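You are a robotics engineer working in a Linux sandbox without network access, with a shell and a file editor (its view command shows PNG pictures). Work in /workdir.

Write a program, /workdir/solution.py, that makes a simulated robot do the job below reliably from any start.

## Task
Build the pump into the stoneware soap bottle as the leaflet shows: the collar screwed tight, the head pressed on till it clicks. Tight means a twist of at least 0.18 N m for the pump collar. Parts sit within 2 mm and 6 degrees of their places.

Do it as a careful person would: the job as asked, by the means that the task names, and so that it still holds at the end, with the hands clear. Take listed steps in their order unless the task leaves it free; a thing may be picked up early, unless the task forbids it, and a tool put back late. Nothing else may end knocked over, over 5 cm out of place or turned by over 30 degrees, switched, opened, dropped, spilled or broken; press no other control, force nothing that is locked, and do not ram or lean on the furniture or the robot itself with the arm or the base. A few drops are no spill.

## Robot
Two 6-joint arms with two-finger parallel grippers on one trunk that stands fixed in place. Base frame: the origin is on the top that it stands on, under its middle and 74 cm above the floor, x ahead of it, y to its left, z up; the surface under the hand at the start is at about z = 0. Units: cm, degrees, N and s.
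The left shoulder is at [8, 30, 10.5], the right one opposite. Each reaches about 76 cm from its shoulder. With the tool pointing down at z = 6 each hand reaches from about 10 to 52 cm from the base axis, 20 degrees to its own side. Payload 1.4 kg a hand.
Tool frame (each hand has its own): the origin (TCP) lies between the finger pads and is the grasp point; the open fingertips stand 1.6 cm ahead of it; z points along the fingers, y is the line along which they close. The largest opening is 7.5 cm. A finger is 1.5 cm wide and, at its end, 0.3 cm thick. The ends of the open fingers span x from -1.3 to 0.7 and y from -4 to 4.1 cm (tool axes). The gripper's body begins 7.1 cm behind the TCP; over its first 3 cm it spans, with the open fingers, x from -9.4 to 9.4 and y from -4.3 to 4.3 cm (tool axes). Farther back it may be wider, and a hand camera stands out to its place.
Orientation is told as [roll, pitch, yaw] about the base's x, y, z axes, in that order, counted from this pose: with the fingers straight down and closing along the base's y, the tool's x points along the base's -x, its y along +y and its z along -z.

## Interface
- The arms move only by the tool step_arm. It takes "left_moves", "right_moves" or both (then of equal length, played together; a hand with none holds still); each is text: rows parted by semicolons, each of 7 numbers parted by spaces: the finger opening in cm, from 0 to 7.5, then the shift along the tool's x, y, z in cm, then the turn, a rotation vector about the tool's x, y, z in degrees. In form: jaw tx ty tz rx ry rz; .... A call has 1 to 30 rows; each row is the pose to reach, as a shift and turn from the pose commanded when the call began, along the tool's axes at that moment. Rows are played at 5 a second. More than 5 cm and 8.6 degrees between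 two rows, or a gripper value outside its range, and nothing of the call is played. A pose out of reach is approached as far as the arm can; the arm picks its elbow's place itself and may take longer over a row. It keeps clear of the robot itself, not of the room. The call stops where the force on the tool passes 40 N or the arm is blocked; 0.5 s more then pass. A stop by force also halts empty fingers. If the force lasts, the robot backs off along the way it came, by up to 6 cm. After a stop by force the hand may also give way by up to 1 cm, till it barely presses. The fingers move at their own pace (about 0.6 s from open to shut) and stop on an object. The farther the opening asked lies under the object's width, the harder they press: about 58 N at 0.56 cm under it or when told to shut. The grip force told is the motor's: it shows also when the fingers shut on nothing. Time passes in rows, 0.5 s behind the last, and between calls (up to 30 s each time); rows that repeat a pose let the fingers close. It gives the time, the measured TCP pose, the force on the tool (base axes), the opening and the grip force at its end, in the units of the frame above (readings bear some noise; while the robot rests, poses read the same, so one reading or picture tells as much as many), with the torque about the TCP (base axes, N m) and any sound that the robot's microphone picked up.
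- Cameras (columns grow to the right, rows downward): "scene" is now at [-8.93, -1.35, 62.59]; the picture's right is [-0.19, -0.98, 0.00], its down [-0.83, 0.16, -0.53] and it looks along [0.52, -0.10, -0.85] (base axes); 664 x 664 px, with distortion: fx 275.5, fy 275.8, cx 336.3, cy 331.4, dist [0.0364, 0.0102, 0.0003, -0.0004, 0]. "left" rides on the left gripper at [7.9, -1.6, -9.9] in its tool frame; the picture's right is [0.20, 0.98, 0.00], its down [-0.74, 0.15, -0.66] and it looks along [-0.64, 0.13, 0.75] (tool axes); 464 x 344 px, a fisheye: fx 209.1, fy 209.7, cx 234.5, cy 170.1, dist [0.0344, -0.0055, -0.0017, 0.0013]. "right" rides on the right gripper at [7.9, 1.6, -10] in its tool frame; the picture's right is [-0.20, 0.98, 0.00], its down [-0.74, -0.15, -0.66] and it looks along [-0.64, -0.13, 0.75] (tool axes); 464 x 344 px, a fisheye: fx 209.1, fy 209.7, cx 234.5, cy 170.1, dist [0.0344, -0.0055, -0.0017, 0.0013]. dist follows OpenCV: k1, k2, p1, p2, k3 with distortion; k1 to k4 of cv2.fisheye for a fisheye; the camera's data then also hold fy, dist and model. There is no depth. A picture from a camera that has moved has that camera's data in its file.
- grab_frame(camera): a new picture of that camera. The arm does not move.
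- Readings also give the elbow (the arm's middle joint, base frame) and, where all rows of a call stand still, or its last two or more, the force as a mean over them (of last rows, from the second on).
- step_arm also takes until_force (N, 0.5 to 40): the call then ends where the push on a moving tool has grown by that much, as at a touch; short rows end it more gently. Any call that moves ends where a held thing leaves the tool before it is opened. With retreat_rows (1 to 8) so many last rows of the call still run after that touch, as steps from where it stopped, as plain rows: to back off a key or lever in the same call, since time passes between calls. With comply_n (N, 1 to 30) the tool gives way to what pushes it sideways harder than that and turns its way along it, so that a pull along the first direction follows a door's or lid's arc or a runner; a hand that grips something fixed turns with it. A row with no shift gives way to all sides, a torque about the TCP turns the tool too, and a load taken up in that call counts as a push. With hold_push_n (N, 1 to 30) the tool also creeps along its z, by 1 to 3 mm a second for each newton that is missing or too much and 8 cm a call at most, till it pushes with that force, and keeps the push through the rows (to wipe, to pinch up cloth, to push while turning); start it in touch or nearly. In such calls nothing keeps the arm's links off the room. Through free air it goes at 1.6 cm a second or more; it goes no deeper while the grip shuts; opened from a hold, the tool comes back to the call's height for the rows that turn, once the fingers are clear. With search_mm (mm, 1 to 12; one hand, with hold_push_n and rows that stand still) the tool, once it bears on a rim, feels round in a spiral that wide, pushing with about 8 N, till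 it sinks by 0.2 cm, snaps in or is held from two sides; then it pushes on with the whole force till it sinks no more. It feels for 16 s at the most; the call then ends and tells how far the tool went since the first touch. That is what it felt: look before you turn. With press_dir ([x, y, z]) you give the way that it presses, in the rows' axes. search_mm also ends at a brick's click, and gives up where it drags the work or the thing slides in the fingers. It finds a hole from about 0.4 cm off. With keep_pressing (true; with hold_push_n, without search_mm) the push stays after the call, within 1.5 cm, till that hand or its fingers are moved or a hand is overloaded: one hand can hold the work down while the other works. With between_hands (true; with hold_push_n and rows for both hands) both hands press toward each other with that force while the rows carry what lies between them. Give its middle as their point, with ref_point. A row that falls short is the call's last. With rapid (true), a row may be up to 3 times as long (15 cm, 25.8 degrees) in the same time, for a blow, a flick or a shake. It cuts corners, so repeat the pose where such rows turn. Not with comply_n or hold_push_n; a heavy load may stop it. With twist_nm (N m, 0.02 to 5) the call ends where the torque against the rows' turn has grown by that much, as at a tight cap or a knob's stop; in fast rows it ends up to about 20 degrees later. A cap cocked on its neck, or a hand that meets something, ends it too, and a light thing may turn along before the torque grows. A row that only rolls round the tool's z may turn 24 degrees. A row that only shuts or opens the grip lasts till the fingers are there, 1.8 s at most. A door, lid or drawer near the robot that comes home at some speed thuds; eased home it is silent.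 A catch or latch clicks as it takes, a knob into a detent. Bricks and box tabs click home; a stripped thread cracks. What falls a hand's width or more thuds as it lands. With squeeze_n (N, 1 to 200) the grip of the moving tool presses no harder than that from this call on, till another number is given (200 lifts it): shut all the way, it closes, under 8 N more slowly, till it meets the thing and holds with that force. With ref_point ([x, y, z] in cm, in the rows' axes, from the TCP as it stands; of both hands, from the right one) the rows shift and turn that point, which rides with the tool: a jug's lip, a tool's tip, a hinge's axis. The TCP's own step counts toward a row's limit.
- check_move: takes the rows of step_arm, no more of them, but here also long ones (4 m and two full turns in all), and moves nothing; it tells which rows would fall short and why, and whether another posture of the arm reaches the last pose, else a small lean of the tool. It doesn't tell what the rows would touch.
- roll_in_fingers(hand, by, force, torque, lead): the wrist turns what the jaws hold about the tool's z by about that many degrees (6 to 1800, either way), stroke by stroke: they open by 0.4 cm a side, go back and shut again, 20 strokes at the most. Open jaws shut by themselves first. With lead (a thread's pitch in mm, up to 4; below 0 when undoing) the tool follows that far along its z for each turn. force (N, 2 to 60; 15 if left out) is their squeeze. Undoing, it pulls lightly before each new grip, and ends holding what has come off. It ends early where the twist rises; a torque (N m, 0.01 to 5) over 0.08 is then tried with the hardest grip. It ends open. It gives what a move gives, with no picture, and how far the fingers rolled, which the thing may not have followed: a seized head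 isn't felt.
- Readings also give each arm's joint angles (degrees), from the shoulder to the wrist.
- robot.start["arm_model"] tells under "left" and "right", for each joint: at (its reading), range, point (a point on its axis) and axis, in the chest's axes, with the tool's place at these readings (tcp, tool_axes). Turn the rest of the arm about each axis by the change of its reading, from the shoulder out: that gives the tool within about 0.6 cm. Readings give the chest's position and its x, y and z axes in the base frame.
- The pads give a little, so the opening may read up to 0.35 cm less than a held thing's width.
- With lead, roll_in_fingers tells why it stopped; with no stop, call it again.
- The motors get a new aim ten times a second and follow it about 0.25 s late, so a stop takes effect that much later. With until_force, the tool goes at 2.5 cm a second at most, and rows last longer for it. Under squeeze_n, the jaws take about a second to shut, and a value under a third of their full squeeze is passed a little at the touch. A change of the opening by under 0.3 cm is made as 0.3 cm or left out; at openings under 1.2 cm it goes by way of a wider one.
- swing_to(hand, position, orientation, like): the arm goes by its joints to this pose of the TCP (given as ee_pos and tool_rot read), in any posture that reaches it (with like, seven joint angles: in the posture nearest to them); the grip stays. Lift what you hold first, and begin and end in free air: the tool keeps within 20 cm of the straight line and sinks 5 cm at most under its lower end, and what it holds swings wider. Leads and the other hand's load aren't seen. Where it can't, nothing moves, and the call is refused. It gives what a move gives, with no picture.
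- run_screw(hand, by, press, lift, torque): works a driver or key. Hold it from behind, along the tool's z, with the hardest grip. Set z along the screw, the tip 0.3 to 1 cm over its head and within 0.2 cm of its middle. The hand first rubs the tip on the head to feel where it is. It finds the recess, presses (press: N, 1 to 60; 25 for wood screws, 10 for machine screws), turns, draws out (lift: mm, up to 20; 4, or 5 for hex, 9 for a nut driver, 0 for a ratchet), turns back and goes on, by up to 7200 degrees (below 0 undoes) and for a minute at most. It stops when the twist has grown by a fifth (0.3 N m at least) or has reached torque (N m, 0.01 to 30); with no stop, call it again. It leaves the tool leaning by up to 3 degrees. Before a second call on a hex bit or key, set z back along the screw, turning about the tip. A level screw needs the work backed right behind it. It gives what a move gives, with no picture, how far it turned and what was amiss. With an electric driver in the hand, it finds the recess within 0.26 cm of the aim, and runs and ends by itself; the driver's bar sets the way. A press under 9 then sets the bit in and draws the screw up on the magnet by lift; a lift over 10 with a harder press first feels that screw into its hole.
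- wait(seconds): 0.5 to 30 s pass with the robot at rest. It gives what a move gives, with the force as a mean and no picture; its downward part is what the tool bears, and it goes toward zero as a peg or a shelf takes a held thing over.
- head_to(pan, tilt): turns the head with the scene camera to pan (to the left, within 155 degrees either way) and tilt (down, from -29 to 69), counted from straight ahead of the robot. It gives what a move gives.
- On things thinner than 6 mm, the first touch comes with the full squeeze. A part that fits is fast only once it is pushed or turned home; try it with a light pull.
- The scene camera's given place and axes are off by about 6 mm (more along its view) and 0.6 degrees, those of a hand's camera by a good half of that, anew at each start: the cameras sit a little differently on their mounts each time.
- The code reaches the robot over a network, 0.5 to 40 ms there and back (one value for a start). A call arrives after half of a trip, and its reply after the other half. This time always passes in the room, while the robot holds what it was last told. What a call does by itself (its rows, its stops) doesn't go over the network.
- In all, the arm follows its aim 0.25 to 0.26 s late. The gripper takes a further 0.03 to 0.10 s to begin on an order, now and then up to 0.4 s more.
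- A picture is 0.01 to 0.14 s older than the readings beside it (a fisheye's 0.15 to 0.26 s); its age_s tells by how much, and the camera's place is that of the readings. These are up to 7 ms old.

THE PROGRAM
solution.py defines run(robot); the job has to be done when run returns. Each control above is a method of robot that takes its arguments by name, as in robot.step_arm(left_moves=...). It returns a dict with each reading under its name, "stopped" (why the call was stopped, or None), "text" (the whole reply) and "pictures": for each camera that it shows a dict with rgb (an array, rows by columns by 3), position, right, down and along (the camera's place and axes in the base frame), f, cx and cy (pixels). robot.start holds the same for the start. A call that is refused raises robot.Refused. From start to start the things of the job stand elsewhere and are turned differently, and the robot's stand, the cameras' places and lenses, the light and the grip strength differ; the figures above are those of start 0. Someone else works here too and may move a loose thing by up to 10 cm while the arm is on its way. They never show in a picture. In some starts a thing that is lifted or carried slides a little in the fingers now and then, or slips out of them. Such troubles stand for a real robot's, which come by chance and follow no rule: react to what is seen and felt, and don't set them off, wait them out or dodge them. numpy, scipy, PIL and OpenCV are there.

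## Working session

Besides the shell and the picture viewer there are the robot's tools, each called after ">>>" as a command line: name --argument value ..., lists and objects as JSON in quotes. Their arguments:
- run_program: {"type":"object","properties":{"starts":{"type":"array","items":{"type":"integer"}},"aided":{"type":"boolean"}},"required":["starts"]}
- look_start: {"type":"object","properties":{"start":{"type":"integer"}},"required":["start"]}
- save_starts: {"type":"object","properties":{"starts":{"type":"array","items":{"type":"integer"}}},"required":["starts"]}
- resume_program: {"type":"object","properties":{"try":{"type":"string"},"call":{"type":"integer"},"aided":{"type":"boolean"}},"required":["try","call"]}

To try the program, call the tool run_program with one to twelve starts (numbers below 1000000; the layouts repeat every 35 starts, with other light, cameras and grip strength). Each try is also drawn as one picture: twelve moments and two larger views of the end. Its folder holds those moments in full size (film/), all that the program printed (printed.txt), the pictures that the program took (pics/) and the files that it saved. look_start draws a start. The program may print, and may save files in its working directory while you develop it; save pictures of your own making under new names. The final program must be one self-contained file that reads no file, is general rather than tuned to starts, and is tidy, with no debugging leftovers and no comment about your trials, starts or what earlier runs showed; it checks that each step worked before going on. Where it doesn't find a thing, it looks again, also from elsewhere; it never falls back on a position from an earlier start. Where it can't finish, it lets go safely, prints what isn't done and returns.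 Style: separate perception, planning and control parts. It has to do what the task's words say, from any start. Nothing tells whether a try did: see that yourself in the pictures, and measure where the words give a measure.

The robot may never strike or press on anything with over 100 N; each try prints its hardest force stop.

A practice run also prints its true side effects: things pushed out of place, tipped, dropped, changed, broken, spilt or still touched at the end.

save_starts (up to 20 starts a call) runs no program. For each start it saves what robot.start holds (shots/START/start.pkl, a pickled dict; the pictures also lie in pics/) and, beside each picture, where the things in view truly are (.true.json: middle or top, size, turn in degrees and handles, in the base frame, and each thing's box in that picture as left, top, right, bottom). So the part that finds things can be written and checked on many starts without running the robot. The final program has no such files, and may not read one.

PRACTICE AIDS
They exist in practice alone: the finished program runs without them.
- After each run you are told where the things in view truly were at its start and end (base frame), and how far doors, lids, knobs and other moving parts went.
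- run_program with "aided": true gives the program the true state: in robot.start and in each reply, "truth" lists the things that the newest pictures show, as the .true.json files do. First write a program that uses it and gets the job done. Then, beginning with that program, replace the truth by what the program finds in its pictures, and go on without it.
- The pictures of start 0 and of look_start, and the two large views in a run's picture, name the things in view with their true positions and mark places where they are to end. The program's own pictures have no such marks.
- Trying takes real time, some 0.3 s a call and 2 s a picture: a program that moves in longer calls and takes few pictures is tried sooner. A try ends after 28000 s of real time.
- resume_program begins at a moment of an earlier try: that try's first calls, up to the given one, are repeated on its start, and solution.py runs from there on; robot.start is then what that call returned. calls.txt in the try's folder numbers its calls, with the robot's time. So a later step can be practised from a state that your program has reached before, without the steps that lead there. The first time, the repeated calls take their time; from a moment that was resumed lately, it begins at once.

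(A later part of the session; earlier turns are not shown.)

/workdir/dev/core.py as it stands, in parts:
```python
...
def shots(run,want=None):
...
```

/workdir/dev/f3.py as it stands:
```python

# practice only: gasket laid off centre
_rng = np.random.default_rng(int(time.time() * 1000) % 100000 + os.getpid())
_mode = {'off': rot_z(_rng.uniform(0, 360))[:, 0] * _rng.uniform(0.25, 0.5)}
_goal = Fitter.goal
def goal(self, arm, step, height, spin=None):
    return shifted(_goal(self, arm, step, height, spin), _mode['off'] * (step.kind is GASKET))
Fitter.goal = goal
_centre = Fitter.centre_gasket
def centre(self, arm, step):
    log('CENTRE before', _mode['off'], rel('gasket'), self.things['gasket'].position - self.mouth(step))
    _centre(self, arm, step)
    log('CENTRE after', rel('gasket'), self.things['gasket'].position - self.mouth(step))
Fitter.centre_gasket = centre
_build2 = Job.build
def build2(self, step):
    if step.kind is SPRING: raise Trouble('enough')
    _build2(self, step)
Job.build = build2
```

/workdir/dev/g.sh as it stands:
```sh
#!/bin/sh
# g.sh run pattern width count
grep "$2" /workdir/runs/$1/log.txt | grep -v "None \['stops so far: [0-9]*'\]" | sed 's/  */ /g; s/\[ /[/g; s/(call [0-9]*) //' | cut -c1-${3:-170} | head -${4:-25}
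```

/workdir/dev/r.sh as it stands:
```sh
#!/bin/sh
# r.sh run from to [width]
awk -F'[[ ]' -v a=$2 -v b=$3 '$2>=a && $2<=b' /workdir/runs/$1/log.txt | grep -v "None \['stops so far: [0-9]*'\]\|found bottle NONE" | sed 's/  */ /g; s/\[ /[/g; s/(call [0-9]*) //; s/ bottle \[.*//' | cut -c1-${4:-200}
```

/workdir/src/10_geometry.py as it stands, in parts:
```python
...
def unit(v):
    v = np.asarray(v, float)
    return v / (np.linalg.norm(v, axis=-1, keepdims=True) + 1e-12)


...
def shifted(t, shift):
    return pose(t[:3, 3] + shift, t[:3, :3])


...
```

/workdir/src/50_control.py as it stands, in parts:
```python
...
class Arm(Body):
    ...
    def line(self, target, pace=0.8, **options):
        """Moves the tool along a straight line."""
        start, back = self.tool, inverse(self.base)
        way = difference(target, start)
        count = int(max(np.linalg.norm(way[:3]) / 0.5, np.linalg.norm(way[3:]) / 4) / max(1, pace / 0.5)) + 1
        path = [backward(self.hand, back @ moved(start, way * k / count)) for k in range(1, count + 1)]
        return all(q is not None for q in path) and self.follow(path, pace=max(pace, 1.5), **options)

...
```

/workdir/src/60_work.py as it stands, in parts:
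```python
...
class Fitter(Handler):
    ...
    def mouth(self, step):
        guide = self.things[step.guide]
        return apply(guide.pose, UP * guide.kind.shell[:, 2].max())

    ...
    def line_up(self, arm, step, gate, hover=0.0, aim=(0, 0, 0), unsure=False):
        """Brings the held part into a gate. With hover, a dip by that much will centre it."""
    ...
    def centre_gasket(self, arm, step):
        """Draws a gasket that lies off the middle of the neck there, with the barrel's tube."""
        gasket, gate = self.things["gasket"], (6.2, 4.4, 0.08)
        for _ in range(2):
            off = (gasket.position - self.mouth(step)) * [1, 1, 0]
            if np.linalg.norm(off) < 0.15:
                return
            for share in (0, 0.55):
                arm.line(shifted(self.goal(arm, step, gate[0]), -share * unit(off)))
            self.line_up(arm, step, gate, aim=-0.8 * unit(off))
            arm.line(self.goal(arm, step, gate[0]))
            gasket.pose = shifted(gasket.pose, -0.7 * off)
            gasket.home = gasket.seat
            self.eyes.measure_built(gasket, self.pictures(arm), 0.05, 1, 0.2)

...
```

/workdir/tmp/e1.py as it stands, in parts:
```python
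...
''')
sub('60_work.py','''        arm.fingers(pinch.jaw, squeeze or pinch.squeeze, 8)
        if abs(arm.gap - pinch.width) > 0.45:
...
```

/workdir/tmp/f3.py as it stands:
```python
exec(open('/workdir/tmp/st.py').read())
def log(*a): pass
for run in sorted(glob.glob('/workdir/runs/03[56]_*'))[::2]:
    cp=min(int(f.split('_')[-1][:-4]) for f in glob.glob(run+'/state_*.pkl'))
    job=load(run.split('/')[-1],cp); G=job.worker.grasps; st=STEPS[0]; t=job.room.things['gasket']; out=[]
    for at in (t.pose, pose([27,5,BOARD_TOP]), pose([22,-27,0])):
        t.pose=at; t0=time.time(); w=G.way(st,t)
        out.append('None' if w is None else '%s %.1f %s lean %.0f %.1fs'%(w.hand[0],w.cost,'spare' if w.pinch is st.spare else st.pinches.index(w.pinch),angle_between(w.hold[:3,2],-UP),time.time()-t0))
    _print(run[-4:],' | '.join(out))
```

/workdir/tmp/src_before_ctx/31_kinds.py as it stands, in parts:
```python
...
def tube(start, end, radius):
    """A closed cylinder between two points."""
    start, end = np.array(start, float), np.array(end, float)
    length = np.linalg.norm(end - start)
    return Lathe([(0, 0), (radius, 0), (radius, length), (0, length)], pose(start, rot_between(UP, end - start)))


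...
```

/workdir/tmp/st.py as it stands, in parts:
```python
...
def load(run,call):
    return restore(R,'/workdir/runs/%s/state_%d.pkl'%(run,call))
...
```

```bash
cd /workdir && for s in 301 305 307 309 310; do sh dev/g.sh 044_start$s "CENTRE\|SEAT gasket\|SEAT barrel" 200 6; echo; done; sh dev/g.sh 044_start302 "." 210 60
```

```text
[85 140s] SEAT gasket [0.42 -0.04 1.27] TRUE gasket origin [0.3 0.3 10.46] tilt 0 yaw 164.0 bottle [33.7, -9.6, 6.4] tilt 0 yaw 76.0
[116 189s] CENTRE before [0.3 0.31 0. ] TRUE gasket origin [0.3 0.3 10.46] tilt 0 yaw 164.0 bottle [33.7, -9.6, 6.4] tilt 0 yaw 76.0 [0.34 0.29 -0.02]
[131 202s] CENTRE after TRUE gasket origin [-0.1 -0.1 10.46] tilt 0 yaw 165.0 bottle [33.7, -9.6, 6.4] tilt 0 yaw 76.0 [-0.03 -0.03 0. ]
[149 217s] SEAT barrel [0.03 -0.05 0.16] TRUE barrel origin [0. -0.1 1. ] tilt 0 yaw -174.0 bottle [33.7, -9.6, 6.4] tilt 0 yaw 76.0

[72 107s] SEAT gasket [0.42 -0.01 1.15] TRUE gasket origin [-0.2 -0.3 10.46] tilt 0 yaw 180.0 bottle [34.6, 4.0, 6.4] tilt 0 yaw -89.0
[109 177s] CENTRE before [-0.22 -0.28 0. ] TRUE gasket origin [0.1 -0.5 10.46] tilt 0 yaw 180.0 bottle [34.6, 4.0, 6.4] tilt 0 yaw -89.0 [-0.15 -0.29 0.06]
[122 188s] CENTRE after TRUE gasket origin [0.2 0. 10.46] tilt 0 yaw 179.0 bottle [34.6, 4.0, 6.4] tilt 0 yaw -89.0 [0.13 -0.01 -0.02]
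[136 200s] SEAT barrel [0.02 -0.06 0.13] TRUE barrel origin [0. 0. 1.] tilt 0 yaw 79.0 bottle [34.6, 4.0, 6.4] tilt 0 yaw -89.0

[81 125s] SEAT gasket [0.38 -0.05 0.4 ] TRUE gasket origin [-0.3 -0.2 10.46] tilt 0 yaw -155.0 bottle [38.2, -10.7, 6.4] tilt 0 yaw 167.0
[113 184s] CENTRE before [-0.37 -0.19 0. ] TRUE gasket origin [-0.3 -0.2 10.46] tilt 0 yaw -155.0 bottle [38.2, -10.7, 6.4] tilt 0 yaw 167.0 [-0.34 -0.15 -0.04]
[136 207s] CENTRE after TRUE gasket origin [0.1 0. 10.46] tilt 0 yaw -155.0 bottle [38.2, -10.7, 6.4] tilt 0 yaw 167.0 [0.01 0.02 -0.03]
[150 219s] SEAT barrel [0.01 -0.07 0.08] TRUE barrel origin [0. 0. 1.] tilt 0 yaw -46.0 bottle [38.2, -10.7, 6.4] tilt 0 yaw 167.0

[70 120s] SEAT gasket [0.45 -0.03 1.89] TRUE gasket origin [-0.4 -0.3 10.46] tilt 0 yaw -154.0 bottle [39.1, 3.8, 6.4] tilt 0 yaw -115.0
[106 189s] CENTRE before [-0.31 -0.31 0. ] TRUE gasket origin [-0.4 -0.3 10.46] tilt 0 yaw -154.0 bottle [39.1, 3.8, 6.4] tilt 0 yaw -115.0 [-0.3 -0.3 0.02]
[149 249s] CENTRE before [-0.31 -0.31 0. ] TRUE gasket origin [0.1 0.1 10.46] tilt 0 yaw -156.0 bottle [39.1, 3.8, 6.4] tilt 0 yaw -116.0 [-0.2 -0.19 -0.07]
[158 257s] CENTRE after TRUE gasket origin [0.1 0.1 10.46] tilt 0 yaw -156.0 bottle [39.1, 3.8, 6.4] tilt 0 yaw -116.0 [0.04 -0.03 -0.01]
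[177 272s] SEAT barrel [0.01 -0.07 0.07] TRUE barrel origin [0. 0.1 1. ] tilt 0 yaw 80.0 bottle [39.1, 3.8, 6.4] tilt 0 yaw -116.0

[78 135s] SEAT gasket [0.31 -0.07 1.68] TRUE gasket origin [0.1 0.3 10.46] tilt 0 yaw 165.0 bottle [38.3, -6.2, 6.4] tilt 0 yaw -131.0
[111 201s] CENTRE before [0.11 0.29 0. ] TRUE gasket origin [0.1 0.3 10.46] tilt 0 yaw 165.0 bottle [38.3, -6.2, 6.4] tilt 0 yaw -131.0 [0.15 0.28 -0.04]
[127 216s] CENTRE after TRUE gasket origin [0. -0.1 10.46] tilt 0 yaw 167.0 bottle [38.3, -6.2, 6.4] tilt 0 yaw -131.0 [0.01 -0.04 -0. ]
[154 241s] SEAT barrel [0.03 -0.02 0.08] TRUE barrel origin [-0.1 0. 1. ] tilt 0 yaw 72.0 bottle [38.3, -6.2, 6.4] tilt 0 yaw -131.0

[0 0s] found bottle fit 0.81 at [32.28 7.89 1. ] t0 err [0.19 0.09 -0.2 ]
[13 12s] found barrel fit 0.43 at [33.66 -2.57 11.12] t154 err [-5.37 1.58 4.06] T84
[13 12s] found collar fit 0.79 at [43.03 -12.99 1.4 ] t7 err [-0.14 0.01 0.16]
[13 12s] found head fit 0.70 at [33.13 -20.14 2.29] t171 err [-0.25 0.07 -0.06] T180
[13 12s] found piston fit 0.78 at [23.39 1.34 1.19] t3 err [-0.34 0.23 -0.02]
[13 12s] found spring fit 0.76 at [45.18 -7.9 0.57] t55 err [0.22 -0.14 0.11]
[37 66s] found barrel fit 0.44 at [45.76 -5.99 1.97] t86 err [-0.06 0.21 0.13] T84
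[37 66s] found collar fit 0.75 at [43.11 -13.21 1.18] t1 err [0.06 -0.06 -0.05]
[37 66s] found head fit 0.59 at [33.01 -20.55 2.26] t173 err [-0.26 0.01 0.12] T180
[37 66s] found piston fit 0.74 at [23.74 1.28 1.17] t2 err [-0.03 0.15 -0.04]
[37 66s] found spring fit 0.72 at [44.05 -7.94 0.15] t16 err [0.17 -0.04 0.11]
[37 66s] CHECKPOINT gasket 37
[40 81s] measured #0 pics [26] | gasket 0.67/113 t1.2 err [0.06 0.07 -0.06]
[40 81s] fill gasket 0.824275 0.2589722
[40 81s] WAY gasket cost 0.2 left 1 lean 15 open 4.22 cpu 25
[42 85s] found bottle NONE
[44 88s] measured #1 pics [28] | gasket 0.74/111 t1.2 err [0.03 0. -0.04]
[44 88s] fill gasket 0.8081308 0.2813942
[50 97s] before grip gasket pad off [-0.07 -0.04 -0.06] gap 4.2 q [-50. -5. 39. 45. -6. 24.] lag [-0.27 -0.12 0.14 -0.15 -0.15 -0.18]
[51 100s] gripped gasket pad off [-0.08 -0.05 -0.06] gap 2.9 q [-50. -5. 39. 45. -6. 24.] lag [-0.25 -0.12 0.14 -0.15 -0.13 -0.18]
[53 101s] found bottle NONE
[54 107s] NOTE step_arm stopped in row 15 (left hand): the held thing left the tool; the commanded pose is now the measured one ['heard: thud', 'stopped in row 15 (left hand): the held thing left the tool; the 
[54 107s] SAYS the gasket has slipped out of the fingers
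[61 114s] newcomer gasket [30.12 21.6 1.6 ] 0.17762226
[64 120s] found gasket fit 0.55 at [29.35 21.38 1.24] t2 err [0.14 0.2 -0.03] T180
[67 124s] rival gasket score 1.60 fit 0.77 t1 -> t1 support 0.98
[67 124s] measured #2 pics [35] | gasket 0.98/120 t0.6 err [0.17 0.25 -0.06] T180
[67 124s] WAY gasket cost 1.6 left 0 lean 23 open 1.6600000000000001 cpu 32
[71 134s] measured #3 pics [37] | gasket 0.96/70 t0.5 err [0.19 0.21 -0.07] T180
[71 134s] fill gasket 0.8603388 0.3404647
[76 140s] before grip gasket pad off [-0.02 0.12 -0.08] gap 1.68 q [5. -10. 54. 40. -22. -109.] lag [-0.1 0.02 0.01 -0.01 0.01 -0. ]
[78 146s] gripped gasket pad off [0.12 0.04 0.06] gap 0.19 q [5. -11. 54. 40. -22. -109.] lag [-0.11 0.14 0.02 0.28 0.41 0.1 ]
[85 158s] measured #4 pics [39] | bottle 0.78/164 t0.0 err [0.05 0.01 -0. ]
[86 158s] found bottle NONE
[90 165s] measured #5 pics [41, 42] | bottle 0.82/307 t0.0 err [0.05 0.02 0. ] | gasket 0.25/70 t0.6 err [-0.26 -0.14 -0.12] T179
[94 167s] measured #6 pics [43, 44] | bottle 0.87/310 t0.0 err [0.08 0.07 0. ] | gasket 0.18/70 t0.2 err [0.13 0.16 -0.11] T179
[94 167s] gate gasket off [0.39 0.23 0.06] turn [0.1 0.18 0. ] gap 0.19 TRUE gasket origin [0.4 -0.3 11.86] tilt 179 yaw -16.0 bottle [30.7, 8.3, 6.4] tilt 0 yaw 115.0
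[98 170s] measured #7 pics [45, 46] | bottle 0.87/302 t0.0 err [0.09 0.08 0. ] | gasket 0.19/70 t0.7 err [0.11 0.21 -0.14] T179
[98 170s] gate gasket off [-0.03 0.07 0.02] turn [0.3 0.62 0. ] gap 0.19 TRUE gasket origin [0. -0.5 11.86] tilt 179 yaw -17.0 bottle [30.7, 8.3, 6.4] tilt 0 yaw 115.0
[102 172s] measured #8 pics [47, 48] | bottle 0.85/292 t0.0 err [0.09 0.08 0. ] | gasket 0.19/70 t0.1 err [0.11 0.16 -0.19] T179
[102 172s] gate gasket off [0.06 0.02 0.12] turn [-0.05 -0.06 -0. ] gap 0.19 TRUE gasket origin [0.1 -0.5 11.07] tilt 179 yaw -17.0 bottle [30.7, 8.3, 6.4] tilt 0 yaw 115.0
[103 174s] NOTE step_arm None ['heard: thud']
[104 176s] NOTE step_arm None ['heard: thud, thud']
[107 177s] measured #9 pics [49, 50] | bottle 0.87/291 t0.0 err [0.07 0.12 0. ] | gasket 0.08/162 t0.8 err [-146.89 41.68 85.66] T180
[107 177s] measured #10 pics [49, 50] | bottle 0.85/303 t0.0 err [0.07 0.12 0. ] | gasket 0.06/167 t0.4 err [-146.87 41.54 86.42] T180
[107 177s] askew 0.18
[108 177s] found bottle NONE
[111 185s] found bottle fit 0.47 at [24.75 -8.31 1. ] t0 err [-7.24 -16. -0.2 ]
[113 191s] measured #11 pics [52, 54] | bottle 0.73/386 t0.0 err [0.07 0.09 -0. ] | gasket 0.13/259 t0.8 err [-146.95 41.32 85.74] T180
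[113 191s] measured #12 pics [52, 54] | bottle 0.73/387 t0.0 err [0.07 0.09 -0. ] | gasket 0.13/260 t0.8 err [-146.95 41.32 85.75] T180
[113 191s] askew 0.19
[114 191s] found bottle fit 0.40 at [24.28 -8.73 1. ] t0 err [-7.71 -16.43 -0.2 ]
[118 204s] found bottle fit 0.71 at [31.72 8.25 1. ] t0 err [-0.27 0.55 -0.2 ]
[120 209s] measured #13 pics [56, 58] | bottle 0.79/386 t0.1 err [0.01 0.1 0. ] | gasket 0.10/230 t0.8 err [-146.9 41.31 85.68] T180
[120 209s] measured #14 pics [56, 58] | bottle 0.77/383 t0.0 err [0.02 0.1 0. ] | gasket 0.10/229 t1.0 err [-146.9 41.32 85.69] T180
[120 209s] askew 0.18
[120 209s] SAYS the gasket is not to be seen in its place
[125 221s] found bottle fit 0.73 at [31.69 8.04 1. ] t0 err [-0.3 0.34 -0.2 ]
[127 227s] newcomer gasket [21.42 12.49 1.6 ] 0.01
[127 227s] newcomer gasket [28.31 7.67 1.6 ] 0.01
```

```bash
cd /workdir && cat tmp/v2.py; python3 tmp/v2.py 044_start302:45,46,47,48; sh dev/g.sh 044_start302 "SAYS\|WAY" 150 40 | tail -5
```

```text
import sys,pickle,cv2,numpy as np
ims=[]
for a in sys.argv[1:]:
    run,ids=a.split(':'); S=pickle.load(open('/workdir/runs/%s/shots.pkl'%run,'rb'))
    for i in ids.split(','):
        im=cv2.imdecode(S[int(i)]['png'],1)
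        im=cv2.resize(im[130:210,182:287],None,fx=3.2,fy=3.2,interpolation=cv2.INTER_CUBIC) if im.shape[0]<400 else cv2.resize(im,(336,256))
        cv2.putText(im,'%s %s'%(run[-3:],i),(2,14),0,0.5,(0,0,255),1); ims.append(im)
ims+=[0*ims[0]]*(-len(ims)%4)
cv2.imwrite('/workdir/tmp/v.png',np.vstack([np.hstack(ims[i:i+4]) for i in range(0,len(ims),4)]))
[698 1428s] WAY gasket cost 5.6 left 1 lean 0 open 4.22 cpu 337
[702 1449s] WAY gasket cost 3.0 left 1 lean 38 open 4.22 cpu 351
[717 1483s] SAYS the fingers did not get hold of the gasket
[717 1483s] SAYS the gasket could not be fitted
[723 1497s] SAYS Not done: gasket, barrel, ball, spring, piston, collar, head
```

View /workdir/tmp/v.png

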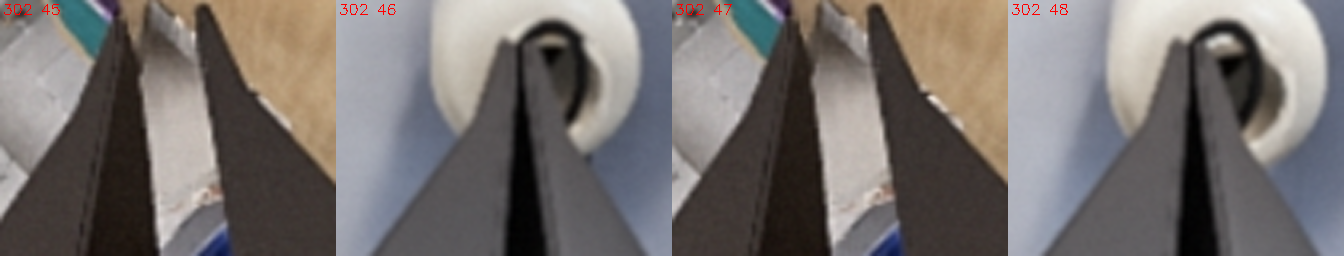

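```bash
cd /workdir && for f in $(grep -l "gripped gasket.*gap 0\.[0-4]" runs/*/log.txt); do echo $f; grep -A9 "gripped gasket.*gap 0\.[0-4]" $f | grep -o "gap 0\.[0-9]* q\|| gasket [^|]*" | tr '\n' ' ' | cut -c1-330; echo; done; grep -n "GASKET" src/40_planning.py src/44_grasps.py src/31_kinds.py src/20_shapes.py | head -20
```

```text
runs/039_start1/log.txt
gap 0.14 q | gasket 0.11/70 t0.3 err [ 0.22  0.14 -0.26] T3 | gasket 0.97/110 t0.6 err [-0.08 -0.05 -0.05] | gasket 0.96/80 t0.6 err [-0.06 -0.03 -0.05] gap 0.14 q | gasket 0.12/67 t0.3 err [ 0.04 -0.04 -0.14] | gasket 0.98/119 t0.5 err [-0.03 -0.05 -0.05] | gasket 0.96/80 t0.6 err [-0.06  0.01 -0.04] gap 0.0 q | gasket 0.07/65 

runs/039_start12/log.txt
gap 0.0 q | gasket 0.00/63 t0.5 err [0.08 0.28 2.92] | gasket 0.97/114 t0.5 err [-0.03  0.01 -0.06] | gasket 0.97/89 t0.5 err [-0.02  0.04 -0.07] gap 0.15 q | gasket 0.09/94 t0.6 err [-0.14 -0.   -0.05] T2 | gasket 0.98/121 t0.1 err [ 0.03  0.04 -0.06] | gasket 0.93/82 t0.1 err [ 0.04  0.05 -0.07] gap 0.15 q | gasket 0.11/92 t0.

runs/039_start20/log.txt
gap 0.4 q | gasket 0.06/77 t0.5 err [ 0.34 -0.08  2.69] | gasket 0.96/111 t0.7 err [-0.05 -0.09 -0.05] | gasket 0.97/83 t0.7 err [-0.03 -0.02 -0.07] gap 0.0 q | gasket 0.05/76 t0.4 err [ 0.25 -0.21  2.93] | gasket 0.96/132 t0.8 err [-0.01 -0.05 -0.04] | gasket 0.95/81 t0.8 err [-0.   -0.03 -0.05] gap 0.14 q | gasket 0.15/66 t1.8

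runs/039_start4/log.txt
gap 0.16 q | gasket 0.07/95 t0.6 err [-0.17  0.17 -0.25] | gasket 0.97/114 t0.1 err [ 0.01 -0.01 -0.06] | gasket 0.96/87 t0.2 err [ 0.03  0.   -0.09] gap 0.16 q | gasket 0.11/95 t0.5 err [-0.02  0.16 -0.27] | gasket 0.97/114 t0.1 err [-0.02  0.06 -0.07] | gasket 0.96/82 t0.0 err [-0.02  0.02 -0.05] gap 0.0 q | gasket 0.00/70 t0.

runs/039_start7/log.txt
gap 0.14 q | gasket 0.11/69 t0.1 err [-0.14 -0.17 -0.08] T4 | gasket 0.97/111 t0.1 err [-0.01 -0.19 -0.06] | gasket 0.96/81 t0.2 err [ 0.02 -0.15 -0.08] gap 0.16 q | gasket 0.07/68 t0.2 err [-0.3  -0.24 -0.03] | gasket 0.97/140 t0.8 err [-0.14 -0.15 -0.05] | gasket 0.97/83 t0.9 err [-0.04 -0.12 -0.07] gap 0.16 q | gasket 0.12/66

runs/041_start108/log.txt
gap 0.18 q gap 0.18 q | gasket 0.34/85 t0.1 err [-0.09 -0.06 -0.24] T179 | gasket 0.34/85 t0.2 err [-0.04 -0.11 -0.24] T179 | gasket 0.34/85 t0.1 err [-0.11 -0.09 -0.27] T178 | gasket 0.72/222 t1.2 err [-0.05  0.05 -0.09] T180 

runs/041_start123/log.txt
gap 0.19 q | gasket 0.26/78 t0.3 err [ 0.18  0.05 -0.09] | gasket 0.27/78 t0.5 err [ 0.23  0.04 -0.14] | gasket 0.27/78 t0.3 err [ 0.2   0.09 -0.12] | gasket 0.27/78 t0.2 err [ 0.26  0.   -0.19] | gasket 0.82/224 t1.6 err [ 0.11  0.17 -0.12] 

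runs/041_start135/log.txt
gap 0.36 q | gasket 0.32/84 t0.2 err [-0.1   0.1   0.13] T4 | gasket 0.30/84 t0.2 err [-0.    0.07  0.08] T4 | gasket 0.30/84 t0.1 err [0.03 0.08 0.14] T3 | gasket 0.75/219 t1.3 err [ 0.01  0.08 -0.1 ] 

runs/041_start147/log.txt
gap 0.19 q | gasket 0.97/116 t0.2 err [-0.02  0.04 -0.05] | gasket 0.96/80 t0.2 err [-0.04  0.04 -0.04] gap 0.19 q | gasket 0.26/73 t0.3 err [ 0.04 -0.01 -0.16] | gasket 0.27/73 t0.2 err [-0.02  0.08 -0.17] | gasket 0.27/73 t0.1 err [ 0.05  0.01 -0.12] | gasket 0.27/73 t0.4 err [ 0.04  0.12 -0.11] 

runs/041_start157/log.txt
gap 0.18 q | gasket 0.41/79 t0.6 err [-0.19 -0.01  0.07] T2 | gasket 0.41/79 t0.5 err [-0.21  0.02  0.03] T2 | gasket 0.40/79 t0.2 err [-0.18 -0.06  0.04] | gasket 0.40/79 t0.1 err [-0.14 -0.01  0.05] | gasket 0.81/158 t1.0 err [-0.15  0.08 -0.03] 

runs/043_start261/log.txt
gap 0.16 q | gasket 0.30/79 t13.0 err [0.08 0.15 0.02] T177 | gasket 0.22/79 t83.1 err [-0.14  0.22  0.02] T94 gap 0.18 q | gasket 0.26/84 t0.2 err [-0.07  0.09  0.06] T179 | gasket 0.15/84 t110.2 err [ 0.09 -0.04  0.08] T69 gap 0.16 q | gasket 0.26/91 t0.6 err [ 0.11  0.01 -0.04] T179 | gasket 0.28/91 t94.5 err [0.13 0.39 0.12]

runs/043_start296/log.txt
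gap 0.15 q gap 0.19 q 

runs/044_start302/log.txt
gap 0.19 q | gasket 0.25/70 t0.6 err [-0.26 -0.14 -0.12] T179 | gasket 0.18/70 t0.2 err [ 0.13  0.16 -0.11] T179 | gasket 0.19/70 t0.7 err [ 0.11  0.21 -0.14] T179 | gasket 0.19/70 t0.1 err [ 0.11  0.16 -0.19] T179 

src/44_grasps.py:50:    Step(GASKET, [Pinch(0.14, 0.36, 0.07, 3, aside=1.24), Pinch(0.14, 2.92, 0.38, 3, jaw=2.62)],
src/31_kinds.py:63:GASKET = Kind("gasket", [Lathe([(1.1, 0), (1.41, 0), (1.46, 0.05), (1.46, 0.22), (1.41, 0.27), (1.1, 0.27)])],
src/31_kinds.py:91:PEG_SEATS = {GASKET: (-5.5, 7.5, 2.12), BALL: (-6.0, -8.0, 2.95)}  # on the board, as are the fixtures' places
src/31_kinds.py:92:FIXTURES = [(BLOCK, (6, 13)), (peg(1.12, 0.9), PEG_SEATS[GASKET][:2]), (peg(0.6, 1.15), PEG_SEATS[BALL][:2]),
```

```bash
cd /workdir && cat > tmp/v3.py <<'EOF'
import sys,pickle,cv2,numpy as np
ims=[]
for a in sys.argv[1:]:
    run,ids=a.split(':'); S=pickle.load(open('/workdir/runs/%s/shots.pkl'%run,'rb'))
    for i in ids.split(','):
        im=cv2.imdecode(S[int(i)]['png'],1)
        im=cv2.resize(im[90:250,130:340],None,fx=2,fy=2,interpolation=cv2.INTER_CUBIC) if im.shape[0]<400 else cv2.resize(im,(420,320))
        cv2.putText(im,'%s %s'%(run[-3:],i),(2,14),0,0.5,(0,0,255),1); ims.append(im)
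ims+=[0*ims[0]]*(-len(ims)%3)
cv2.imwrite('/workdir/tmp/v.png',np.vstack([np.hstack(ims[i:i+3]) for i in range(0,len(ims),3)]))
EOF
grep -A6 "gripped gasket.*gap 0.1" runs/041_start157/log.txt | grep -o "pics \[[0-9, ]*\]"; grep -A6 "gripped gasket.*gap 0.1" runs/041_start123/log.txt | grep -o "pics \[[0-9, ]*\]"; python3 tmp/v3.py 044_start302:37,38,40,41,42,48
```

```text
pics [39]
pics [41, 42]
pics [43, 44]
pics [45, 46]
pics [46]
pics [48, 49]
pics [50, 51]
pics [52, 53]
```

View /workdir/tmp/v.png

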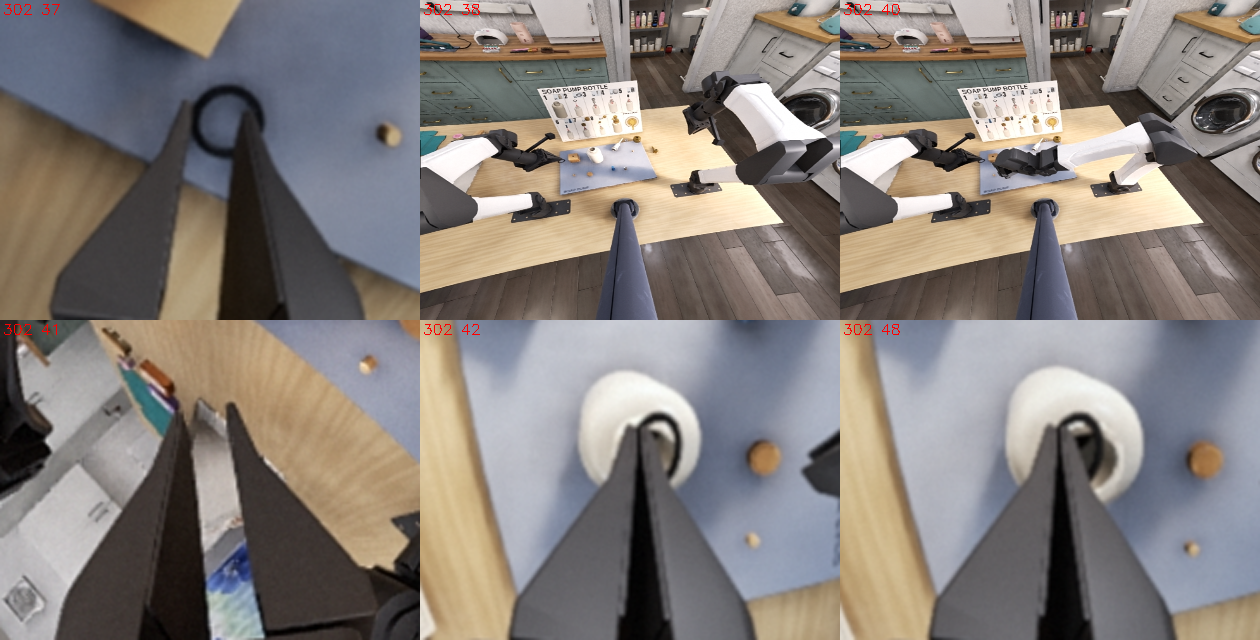

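```bash
cd /workdir && sh dev/r.sh 044_start309 104 150 200 | head -40
```

```text
[106 189s] measured #12 pics [54, 55] | bottle 0.69/213 t0.0 err [-0.02 0.09 -0. ] | gasket 0.59/154 t1.9 err [0.08 0.1 -0.04] | barrel 0.66/351 t0.4 err [0.07 -0.07 0.15]
[106 189s] gate barrel off [-0.03 -0. -0.15] turn [-0.35 0.15 0. ] gap 2.86 TRUE barrel origin [-0.1 0.2 12.01] tilt 0 yaw -159.0
[106 189s] CENTRE before [-0.31 -0.31 0. ] TRUE gasket origin [-0.4 -0.3 10.46] tilt 0 yaw -154.0
[111 194s] measured #13 pics [56, 57] | bottle 0.31/202 t0.1 err [0.02 0.19 -0. ] | gasket 0.52/119 t1.9 err [-0.09 -0.07 -0.08] | barrel 0.55/290 t0.3 err [0.04 -0.11 0.09]
[111 194s] gate barrel off [-0.05 -0.37 -0.01] turn [-0.2 -0.33 0. ] gap 2.86 TRUE barrel origin [0.5 0.5 6.1] tilt 0 yaw -160.0
[116 199s] measured #14 pics [58, 59] | bottle 0.42/180 t0.0 err [-0.04 0.23 -0. ] | gasket 0.48/120 t1.9 err [-0.42 -0.14 -0.13] | barrel 0.55/290 t1.5 err [0.01 -0.02 0.11] T2
[116 199s] gate barrel off [0.06 -0.24 -0.08] turn [-1.18 0.91 0. ] gap 2.86 TRUE barrel origin [0.6 0.6 6. ] tilt 2 yaw -160.0
[121 203s] measured #15 pics [60, 61] | bottle 0.26/203 t0.1 err [0.07 0.31 -0. ] | gasket 0.53/128 t1.9 err [-0.13 -0.07 -0.1 ] | barrel 0.63/304 t1.9 err [0.03 -0.06 0. ] T2
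[121 203s] gate barrel off [-0.12 -0.27 0.01] turn [-1.85 0.11 0. ] gap 2.86 TRUE barrel origin [0.5 0.7 6.21] tilt 2 yaw -160.0
[126 208s] measured #16 pics [62, 63] | bottle 0.16/215 t0.1 err [0.13 0.36 -0. ] | gasket 0.63/128 t1.9 err [-0.06 -0.05 -0.09] | barrel 0.64/305 t5.2 err [-0.03 -0.16 0. ] T5
[126 208s] SAYS the bottle is not where it was
[139 236s] measured #17 pics [68] | bottle 0.61/168 t0.0 err [0.15 0.12 -0. ] | gasket 0.60/84 t1.9 err [-0.19 -0.18 -0.16]
[145 246s] measured #18 pics [70, 71] | bottle 0.59/277 t0.1 err [0.17 0.15 -0. ] | gasket 0.45/137 t1.9 err [-0.12 -0.13 -0.16] | barrel 0.61/255 t1.2 err [-0.07 -0.05 0.04]
[149 249s] measured #19 pics [72, 73] | bottle 0.51/262 t0.1 err [0.2 0.15 -0. ] | gasket 0.59/151 t2.0 err [-0.09 -0.13 -0.14] | barrel 0.67/275 t0.7 err [-0.08 -0.11 -0.03]
[149 249s] gate barrel off [-0.24 0.09 -0.33] turn [-0.37 0.51 -0. ] gap 2.86 TRUE barrel origin [0.1 0.4 12.01] tilt 0 yaw 80.0
[149 249s] CENTRE before [-0.31 -0.31 0. ] TRUE gasket origin [0.1 0.1 10.46] tilt 0 yaw -156.0
```

```bash
cd /workdir && sed -n 45,93p src/31_kinds.py; sed -n 1,75p src/44_grasps.py
```

```text
    def __init__(self, name, solids, borders, contrast=0.5, opaque=True):
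        self.name, self.solids, self.borders, self.contrast, self.opaque = name, solids, borders, contrast, opaque
        self.shell = np.vstack([solid.shell() for solid in solids])
        self.middle = (self.shell.min(0) + self.shell.max(0)) / 2
        self.radius = np.linalg.norm(self.shell - self.middle, axis=1).max() + 0.1


def tube(start, end, radius):
    """A closed cylinder between two points."""
    start, end = np.array(start, float), np.array(end, float)
    length = np.linalg.norm(end - start)
    return Lathe([(0, 0), (radius, 0), (radius, length), (0, length)], pose(start, rot_between(UP, end - start)))


BOARD = Kind("board", [Slab()], board_borders, 0.2)
BOTTLE = Kind("bottle", [Lathe([(0, 0), (2.75, 0), (2.9, 0.15), (2.9, 8.0), (2.77, 8.45), (2.3, 8.76), (1.47, 8.82),
                                (1.47, 10.35), (1.42, 10.4), (1.14, 10.4), (1.14, 6), (0, 6)], creases=[9])],
              white_borders)
GASKET = Kind("gasket", [Lathe([(1.1, 0), (1.41, 0), (1.46, 0.05), (1.46, 0.22), (1.41, 0.27), (1.1, 0.27)])],
              black_borders)
BARREL = Kind("barrel", [Lathe([(0, 0), (0.3, 0), (0.3, 5.12), (1.07, 5.81), (1.07, 9.7), (1.455, 9.7), (1.455, 10),
                                (1.065, 10), (1.065, 10.79), (0.82, 10.79), (0.82, 7.1), (0, 7.1)], creases=[9])],
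              white_borders, 0.3)
BALL = Kind("ball", [Lathe([(0.6 * np.sin(a), -0.6 * np.cos(a)) for a in np.linspace(0, np.pi, 13)])], any_borders)
SPRING = Kind("spring", [tube([0, 0, 0], [0, 0, 2.2], 0.72)], any_borders, opaque=False)
PISTON = Kind("piston", [Lathe([(0, 0), (0.7, 0), (0.745, 0.05), (0.745, 0.9), (0.7, 0.96), (0.49, 0.96), (0.49, 3.54),
                                (0.45, 3.58), (0, 3.58)])], blue_borders)
COLLAR = Kind("collar", [Lathe([(1.57, 0), (1.88, 0), (1.88, 2.56), (1.83, 2.61), (1.27, 2.61), (1.27, 2.93),
                                (0.56, 2.93), (0.56, 2.3), (1.57, 2.3)], creases=[6])], brass_borders)
HEAD = Kind("head", [Lathe([(0.52, 0), (0.85, 0), (0.85, 0.96), (1.16, 0.96), (1.28, 1.08), (1.28, 2.02), (1.1, 2.2),
                            (0, 2.2), (0, 0.95), (0.52, 0.95)]),
                     tube([1.1, 0, 1.63], [3.75, 0, 1.63], 0.32), tube([3.65, 0, 1.66], [4.2, 0, 1.25], 0.32)],
            brass_borders)


def finger_pair(gap):
    return Kind("fingers", [loft(*[(z, x0, x1, side * (y0 + gap / 2), side * (y1 + gap / 2))
                                   for z, x0, x1, y0, y1 in sections])
                            for side in (1, -1) for sections in (FINGER_TIP, FINGER_ROOT)], black_borders, 0.3)


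def peg(radius, height):
    return Kind("peg", [tube([0, 0, 0], [0, 0, height], radius)], wood_borders)


BLOCK = Kind("block", [loft((0, -2, 2, -2, 2), (3.6, -2, 2, -2, 2))], wood_borders)
PEG_SEATS = {GASKET: (-5.5, 7.5, 2.12), BALL: (-6.0, -8.0, 2.95)}  # on the board, as are the fixtures' places
FIXTURES = [(BLOCK, (6, 13)), (peg(1.12, 0.9), PEG_SEATS[GASKET][:2]), (peg(0.6, 1.15), PEG_SEATS[BALL][:2]),
            (peg(0.42, 0.82), (-4.5, 14)), (peg(0.42, 0.6), (5.5, -14))]


# ======================================================================================
# PLANNING 2: the steps of the leaflet, and how to take hold of each part for them
# ======================================================================================

PAD = np.array([0.05, 0, 1.0])  # the middle of a fingertip
PAD_CORNERS = np.array([[0.65, 0, 1.6], [-0.55, 0, 1.6]])


def backed(tool, distance):
    return tool @ pose([0, 0, -distance])


class Pinch:
    """A grip across a part at some height on it. The fingers come from its top (or from its
    bottom) and reach past that height by `overhang`; a shallow grip, of something that lies flat,
    is made with their blunt corners. Across a rubber ring they shut no further than `jaw`.
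    A ring that is taken by its wall has its axis `aside` from between them; a spout is taken so far `out`."""

    def __init__(self, height, width, overhang, squeeze, from_below=False, jaw=0.0, aside=0.0, out=0.0):
        self.point, self.width, self.overhang = np.array([out, 0, height]), width, overhang
        self.squeeze, self.jaw, self.aside = squeeze, jaw, aside
        self.frame, self.shallow = pose(self.point, rot_x(180 * from_below)), overhang < 0.1

    def hold(self, spin, lean):
        """The tool's pose in the part's frame."""
        axes = tool_axes(spin, lean)
        down = -axes[2]
        pad = PAD_CORNERS[1] if self.shallow else PAD + UP * max(0, 0.6 - 0.36 * self.width)
        pad = pad + down * (((PAD_CORNERS - pad) @ down).max() - self.overhang)
        return self.frame @ pose(-axes @ (pad + [0, self.aside, 0]), axes)


class Step:
    """A part's way into the bottle. Heights are those of its origin over the bottle's foot.

    pinches: the grips for putting it in, the best first; spare: a grip that leaves room for those.
    guide: the thing that it is lined up with. gates: where it is lined up on the way down, as
    (height, point of the part to centre, tolerance). rim: where it meets a tight opening, if any."""

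    def __init__(self, kind, pinches, spare, guide, gates, rim, release, seat):
        self.kind, self.name, self.pinches, self.pinch, self.spare = kind, kind.name, pinches, pinches[0], spare
        self.guide, self.gates, self.rim, self.release, self.seat = guide, gates, rim, release, seat


HOVER = 0.5  # a part is lined up this far over a tight opening
SPOUT_PINCH = Pinch(1.63, 0.64, 0.6, 20, out=2.6)
STEPS = [
    Step(GASKET, [Pinch(0.14, 0.36, 0.07, 3, aside=1.24), Pinch(0.14, 2.92, 0.38, 3, jaw=2.62)],
         Pinch(0.14, 0.36, 0.45, 3, True, aside=1.24), "bottle", [(11.7, 0, 0.3), (10.76, 0, 0.08)], None, 10.76, 10.43),
    Step(BARREL, [Pinch(9.85, 2.9, 0.55, 15)], Pinch(7.2, 2.14, 0.8, 15, True), "bottle",
         [(12.3, 0, 0.4), (5.5, 5.5, 0.15), (3.8, 6.6, 0.15)], None, 2.2, 1.0),
    Step(BALL, [Pinch(0, 1.2, 0.4, 6)], Pinch(0, 1.2, 0.3, 6, True), "barrel",
         [(13.5, 0, 0.4), (12.5, 0, 0.2)], None, 12.5, 7.6),
    Step(SPRING, [Pinch(1.7, 1.45, 0.55, 4)], Pinch(0.45, 1.45, 0.5, 4, True), "barrel",
         [(13.2, 0, 0.35)], (11.79, 0, 0.07), 11.0, 8.3),
    Step(PISTON, [Pinch(3.0, 0.98, 0.8, 10)], Pinch(0.45, 1.49, 0.5, 10, True), "barrel",
         [(13.2, 0, 0.35)], (11.79, 0, 0.06), 10.75, 10.45),
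    Step(COLLAR, [Pinch(1.6, 3.76, 0.85, 20)], Pinch(0.6, 3.76, 0.6, 20, True), "piston",
         [(15.3, 0, 0.35), (13.0, 2.3, 0.3)], (11.75, 2.3, 0.06), 10.7, 10.14),
    Step(HEAD, [Pinch(1.6, 2.56, 0.6, 20)], Pinch(0.42, 1.7, 0.45, 20, True), "piston",
         [(15.4, 0, 0.3)], (14.0, 0, 0.06), 13.0, 13.0)]
COLLAR_TIGHT, THREAD_PITCH = 9.22, 0.3
BODY_PINCH = Pinch(6, 5.8, 0.6, 28)

Way = namedtuple("Way", "cost hand pinch hold opening rise")
Handover = namedtuple("Handover", "cost pinch hold place")
Strokes = namedtuple("Strokes", "cost hand lean spin angle")


class Grasps:
    """Chooses hand, direction and lean of a grip so that both ends of a carry are within reach."""

    SPINS, LEANS = np.arange(0, 360, 15), np.arange(-120, 121, 7.5)
```

```bash
cd /workdir && python3 - <<'EOF'
import sys; sys.path.insert(0,'tmp'); from ed import sub
sub('60_work.py', '''        """Draws a gasket that lies off the middle of the neck there, with the barrel's tube."""
        gasket, gate = self.things["gasket"], (6.2, 4.4, 0.08)
        for _ in range(2):
            off = (gasket.position - self.mouth(step)) * [1, 1, 0]
            if np.linalg.norm(off) < 0.15:
                return
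            for share in (0, 0.55):
                arm.line(shifted(self.goal(arm, step, gate[0]), -share * unit(off)))
            self.line_up(arm, step, gate, aim=-0.8 * unit(off))
            arm.line(self.goal(arm, step, gate[0]))
            gasket.pose = shifted(gasket.pose, -0.7 * off)
''', '''        """Draws a gasket that lies off the middle of the neck there with the barrel's tube, which stays
        clear of the neck itself."""
        gasket, gate = self.things["gasket"], (6.2, 4.4, 0.07)
        for _ in range(2):
            off = (gasket.position - self.mouth(step)) * [1, 1, 0]
            if np.linalg.norm(off) < 0.22:
                return
            for share in (0, 0.4):
                arm.line(shifted(self.goal(arm, step, gate[0]), -share * unit(off)))
            self.line_up(arm, step, gate, aim=-0.65 * unit(off))
            arm.line(self.goal(arm, step, gate[0]))
            gasket.pose = shifted(gasket.pose, 0.15 * unit(off) - off)
''')
EOF
sed -i 's/_rng.uniform(0.25, 0.5)/_rng.uniform(0.2, 0.42)/' dev/f3.py; sh dev/build.sh dev/harness.py dev/f3.py
```

```text
(no output)
```

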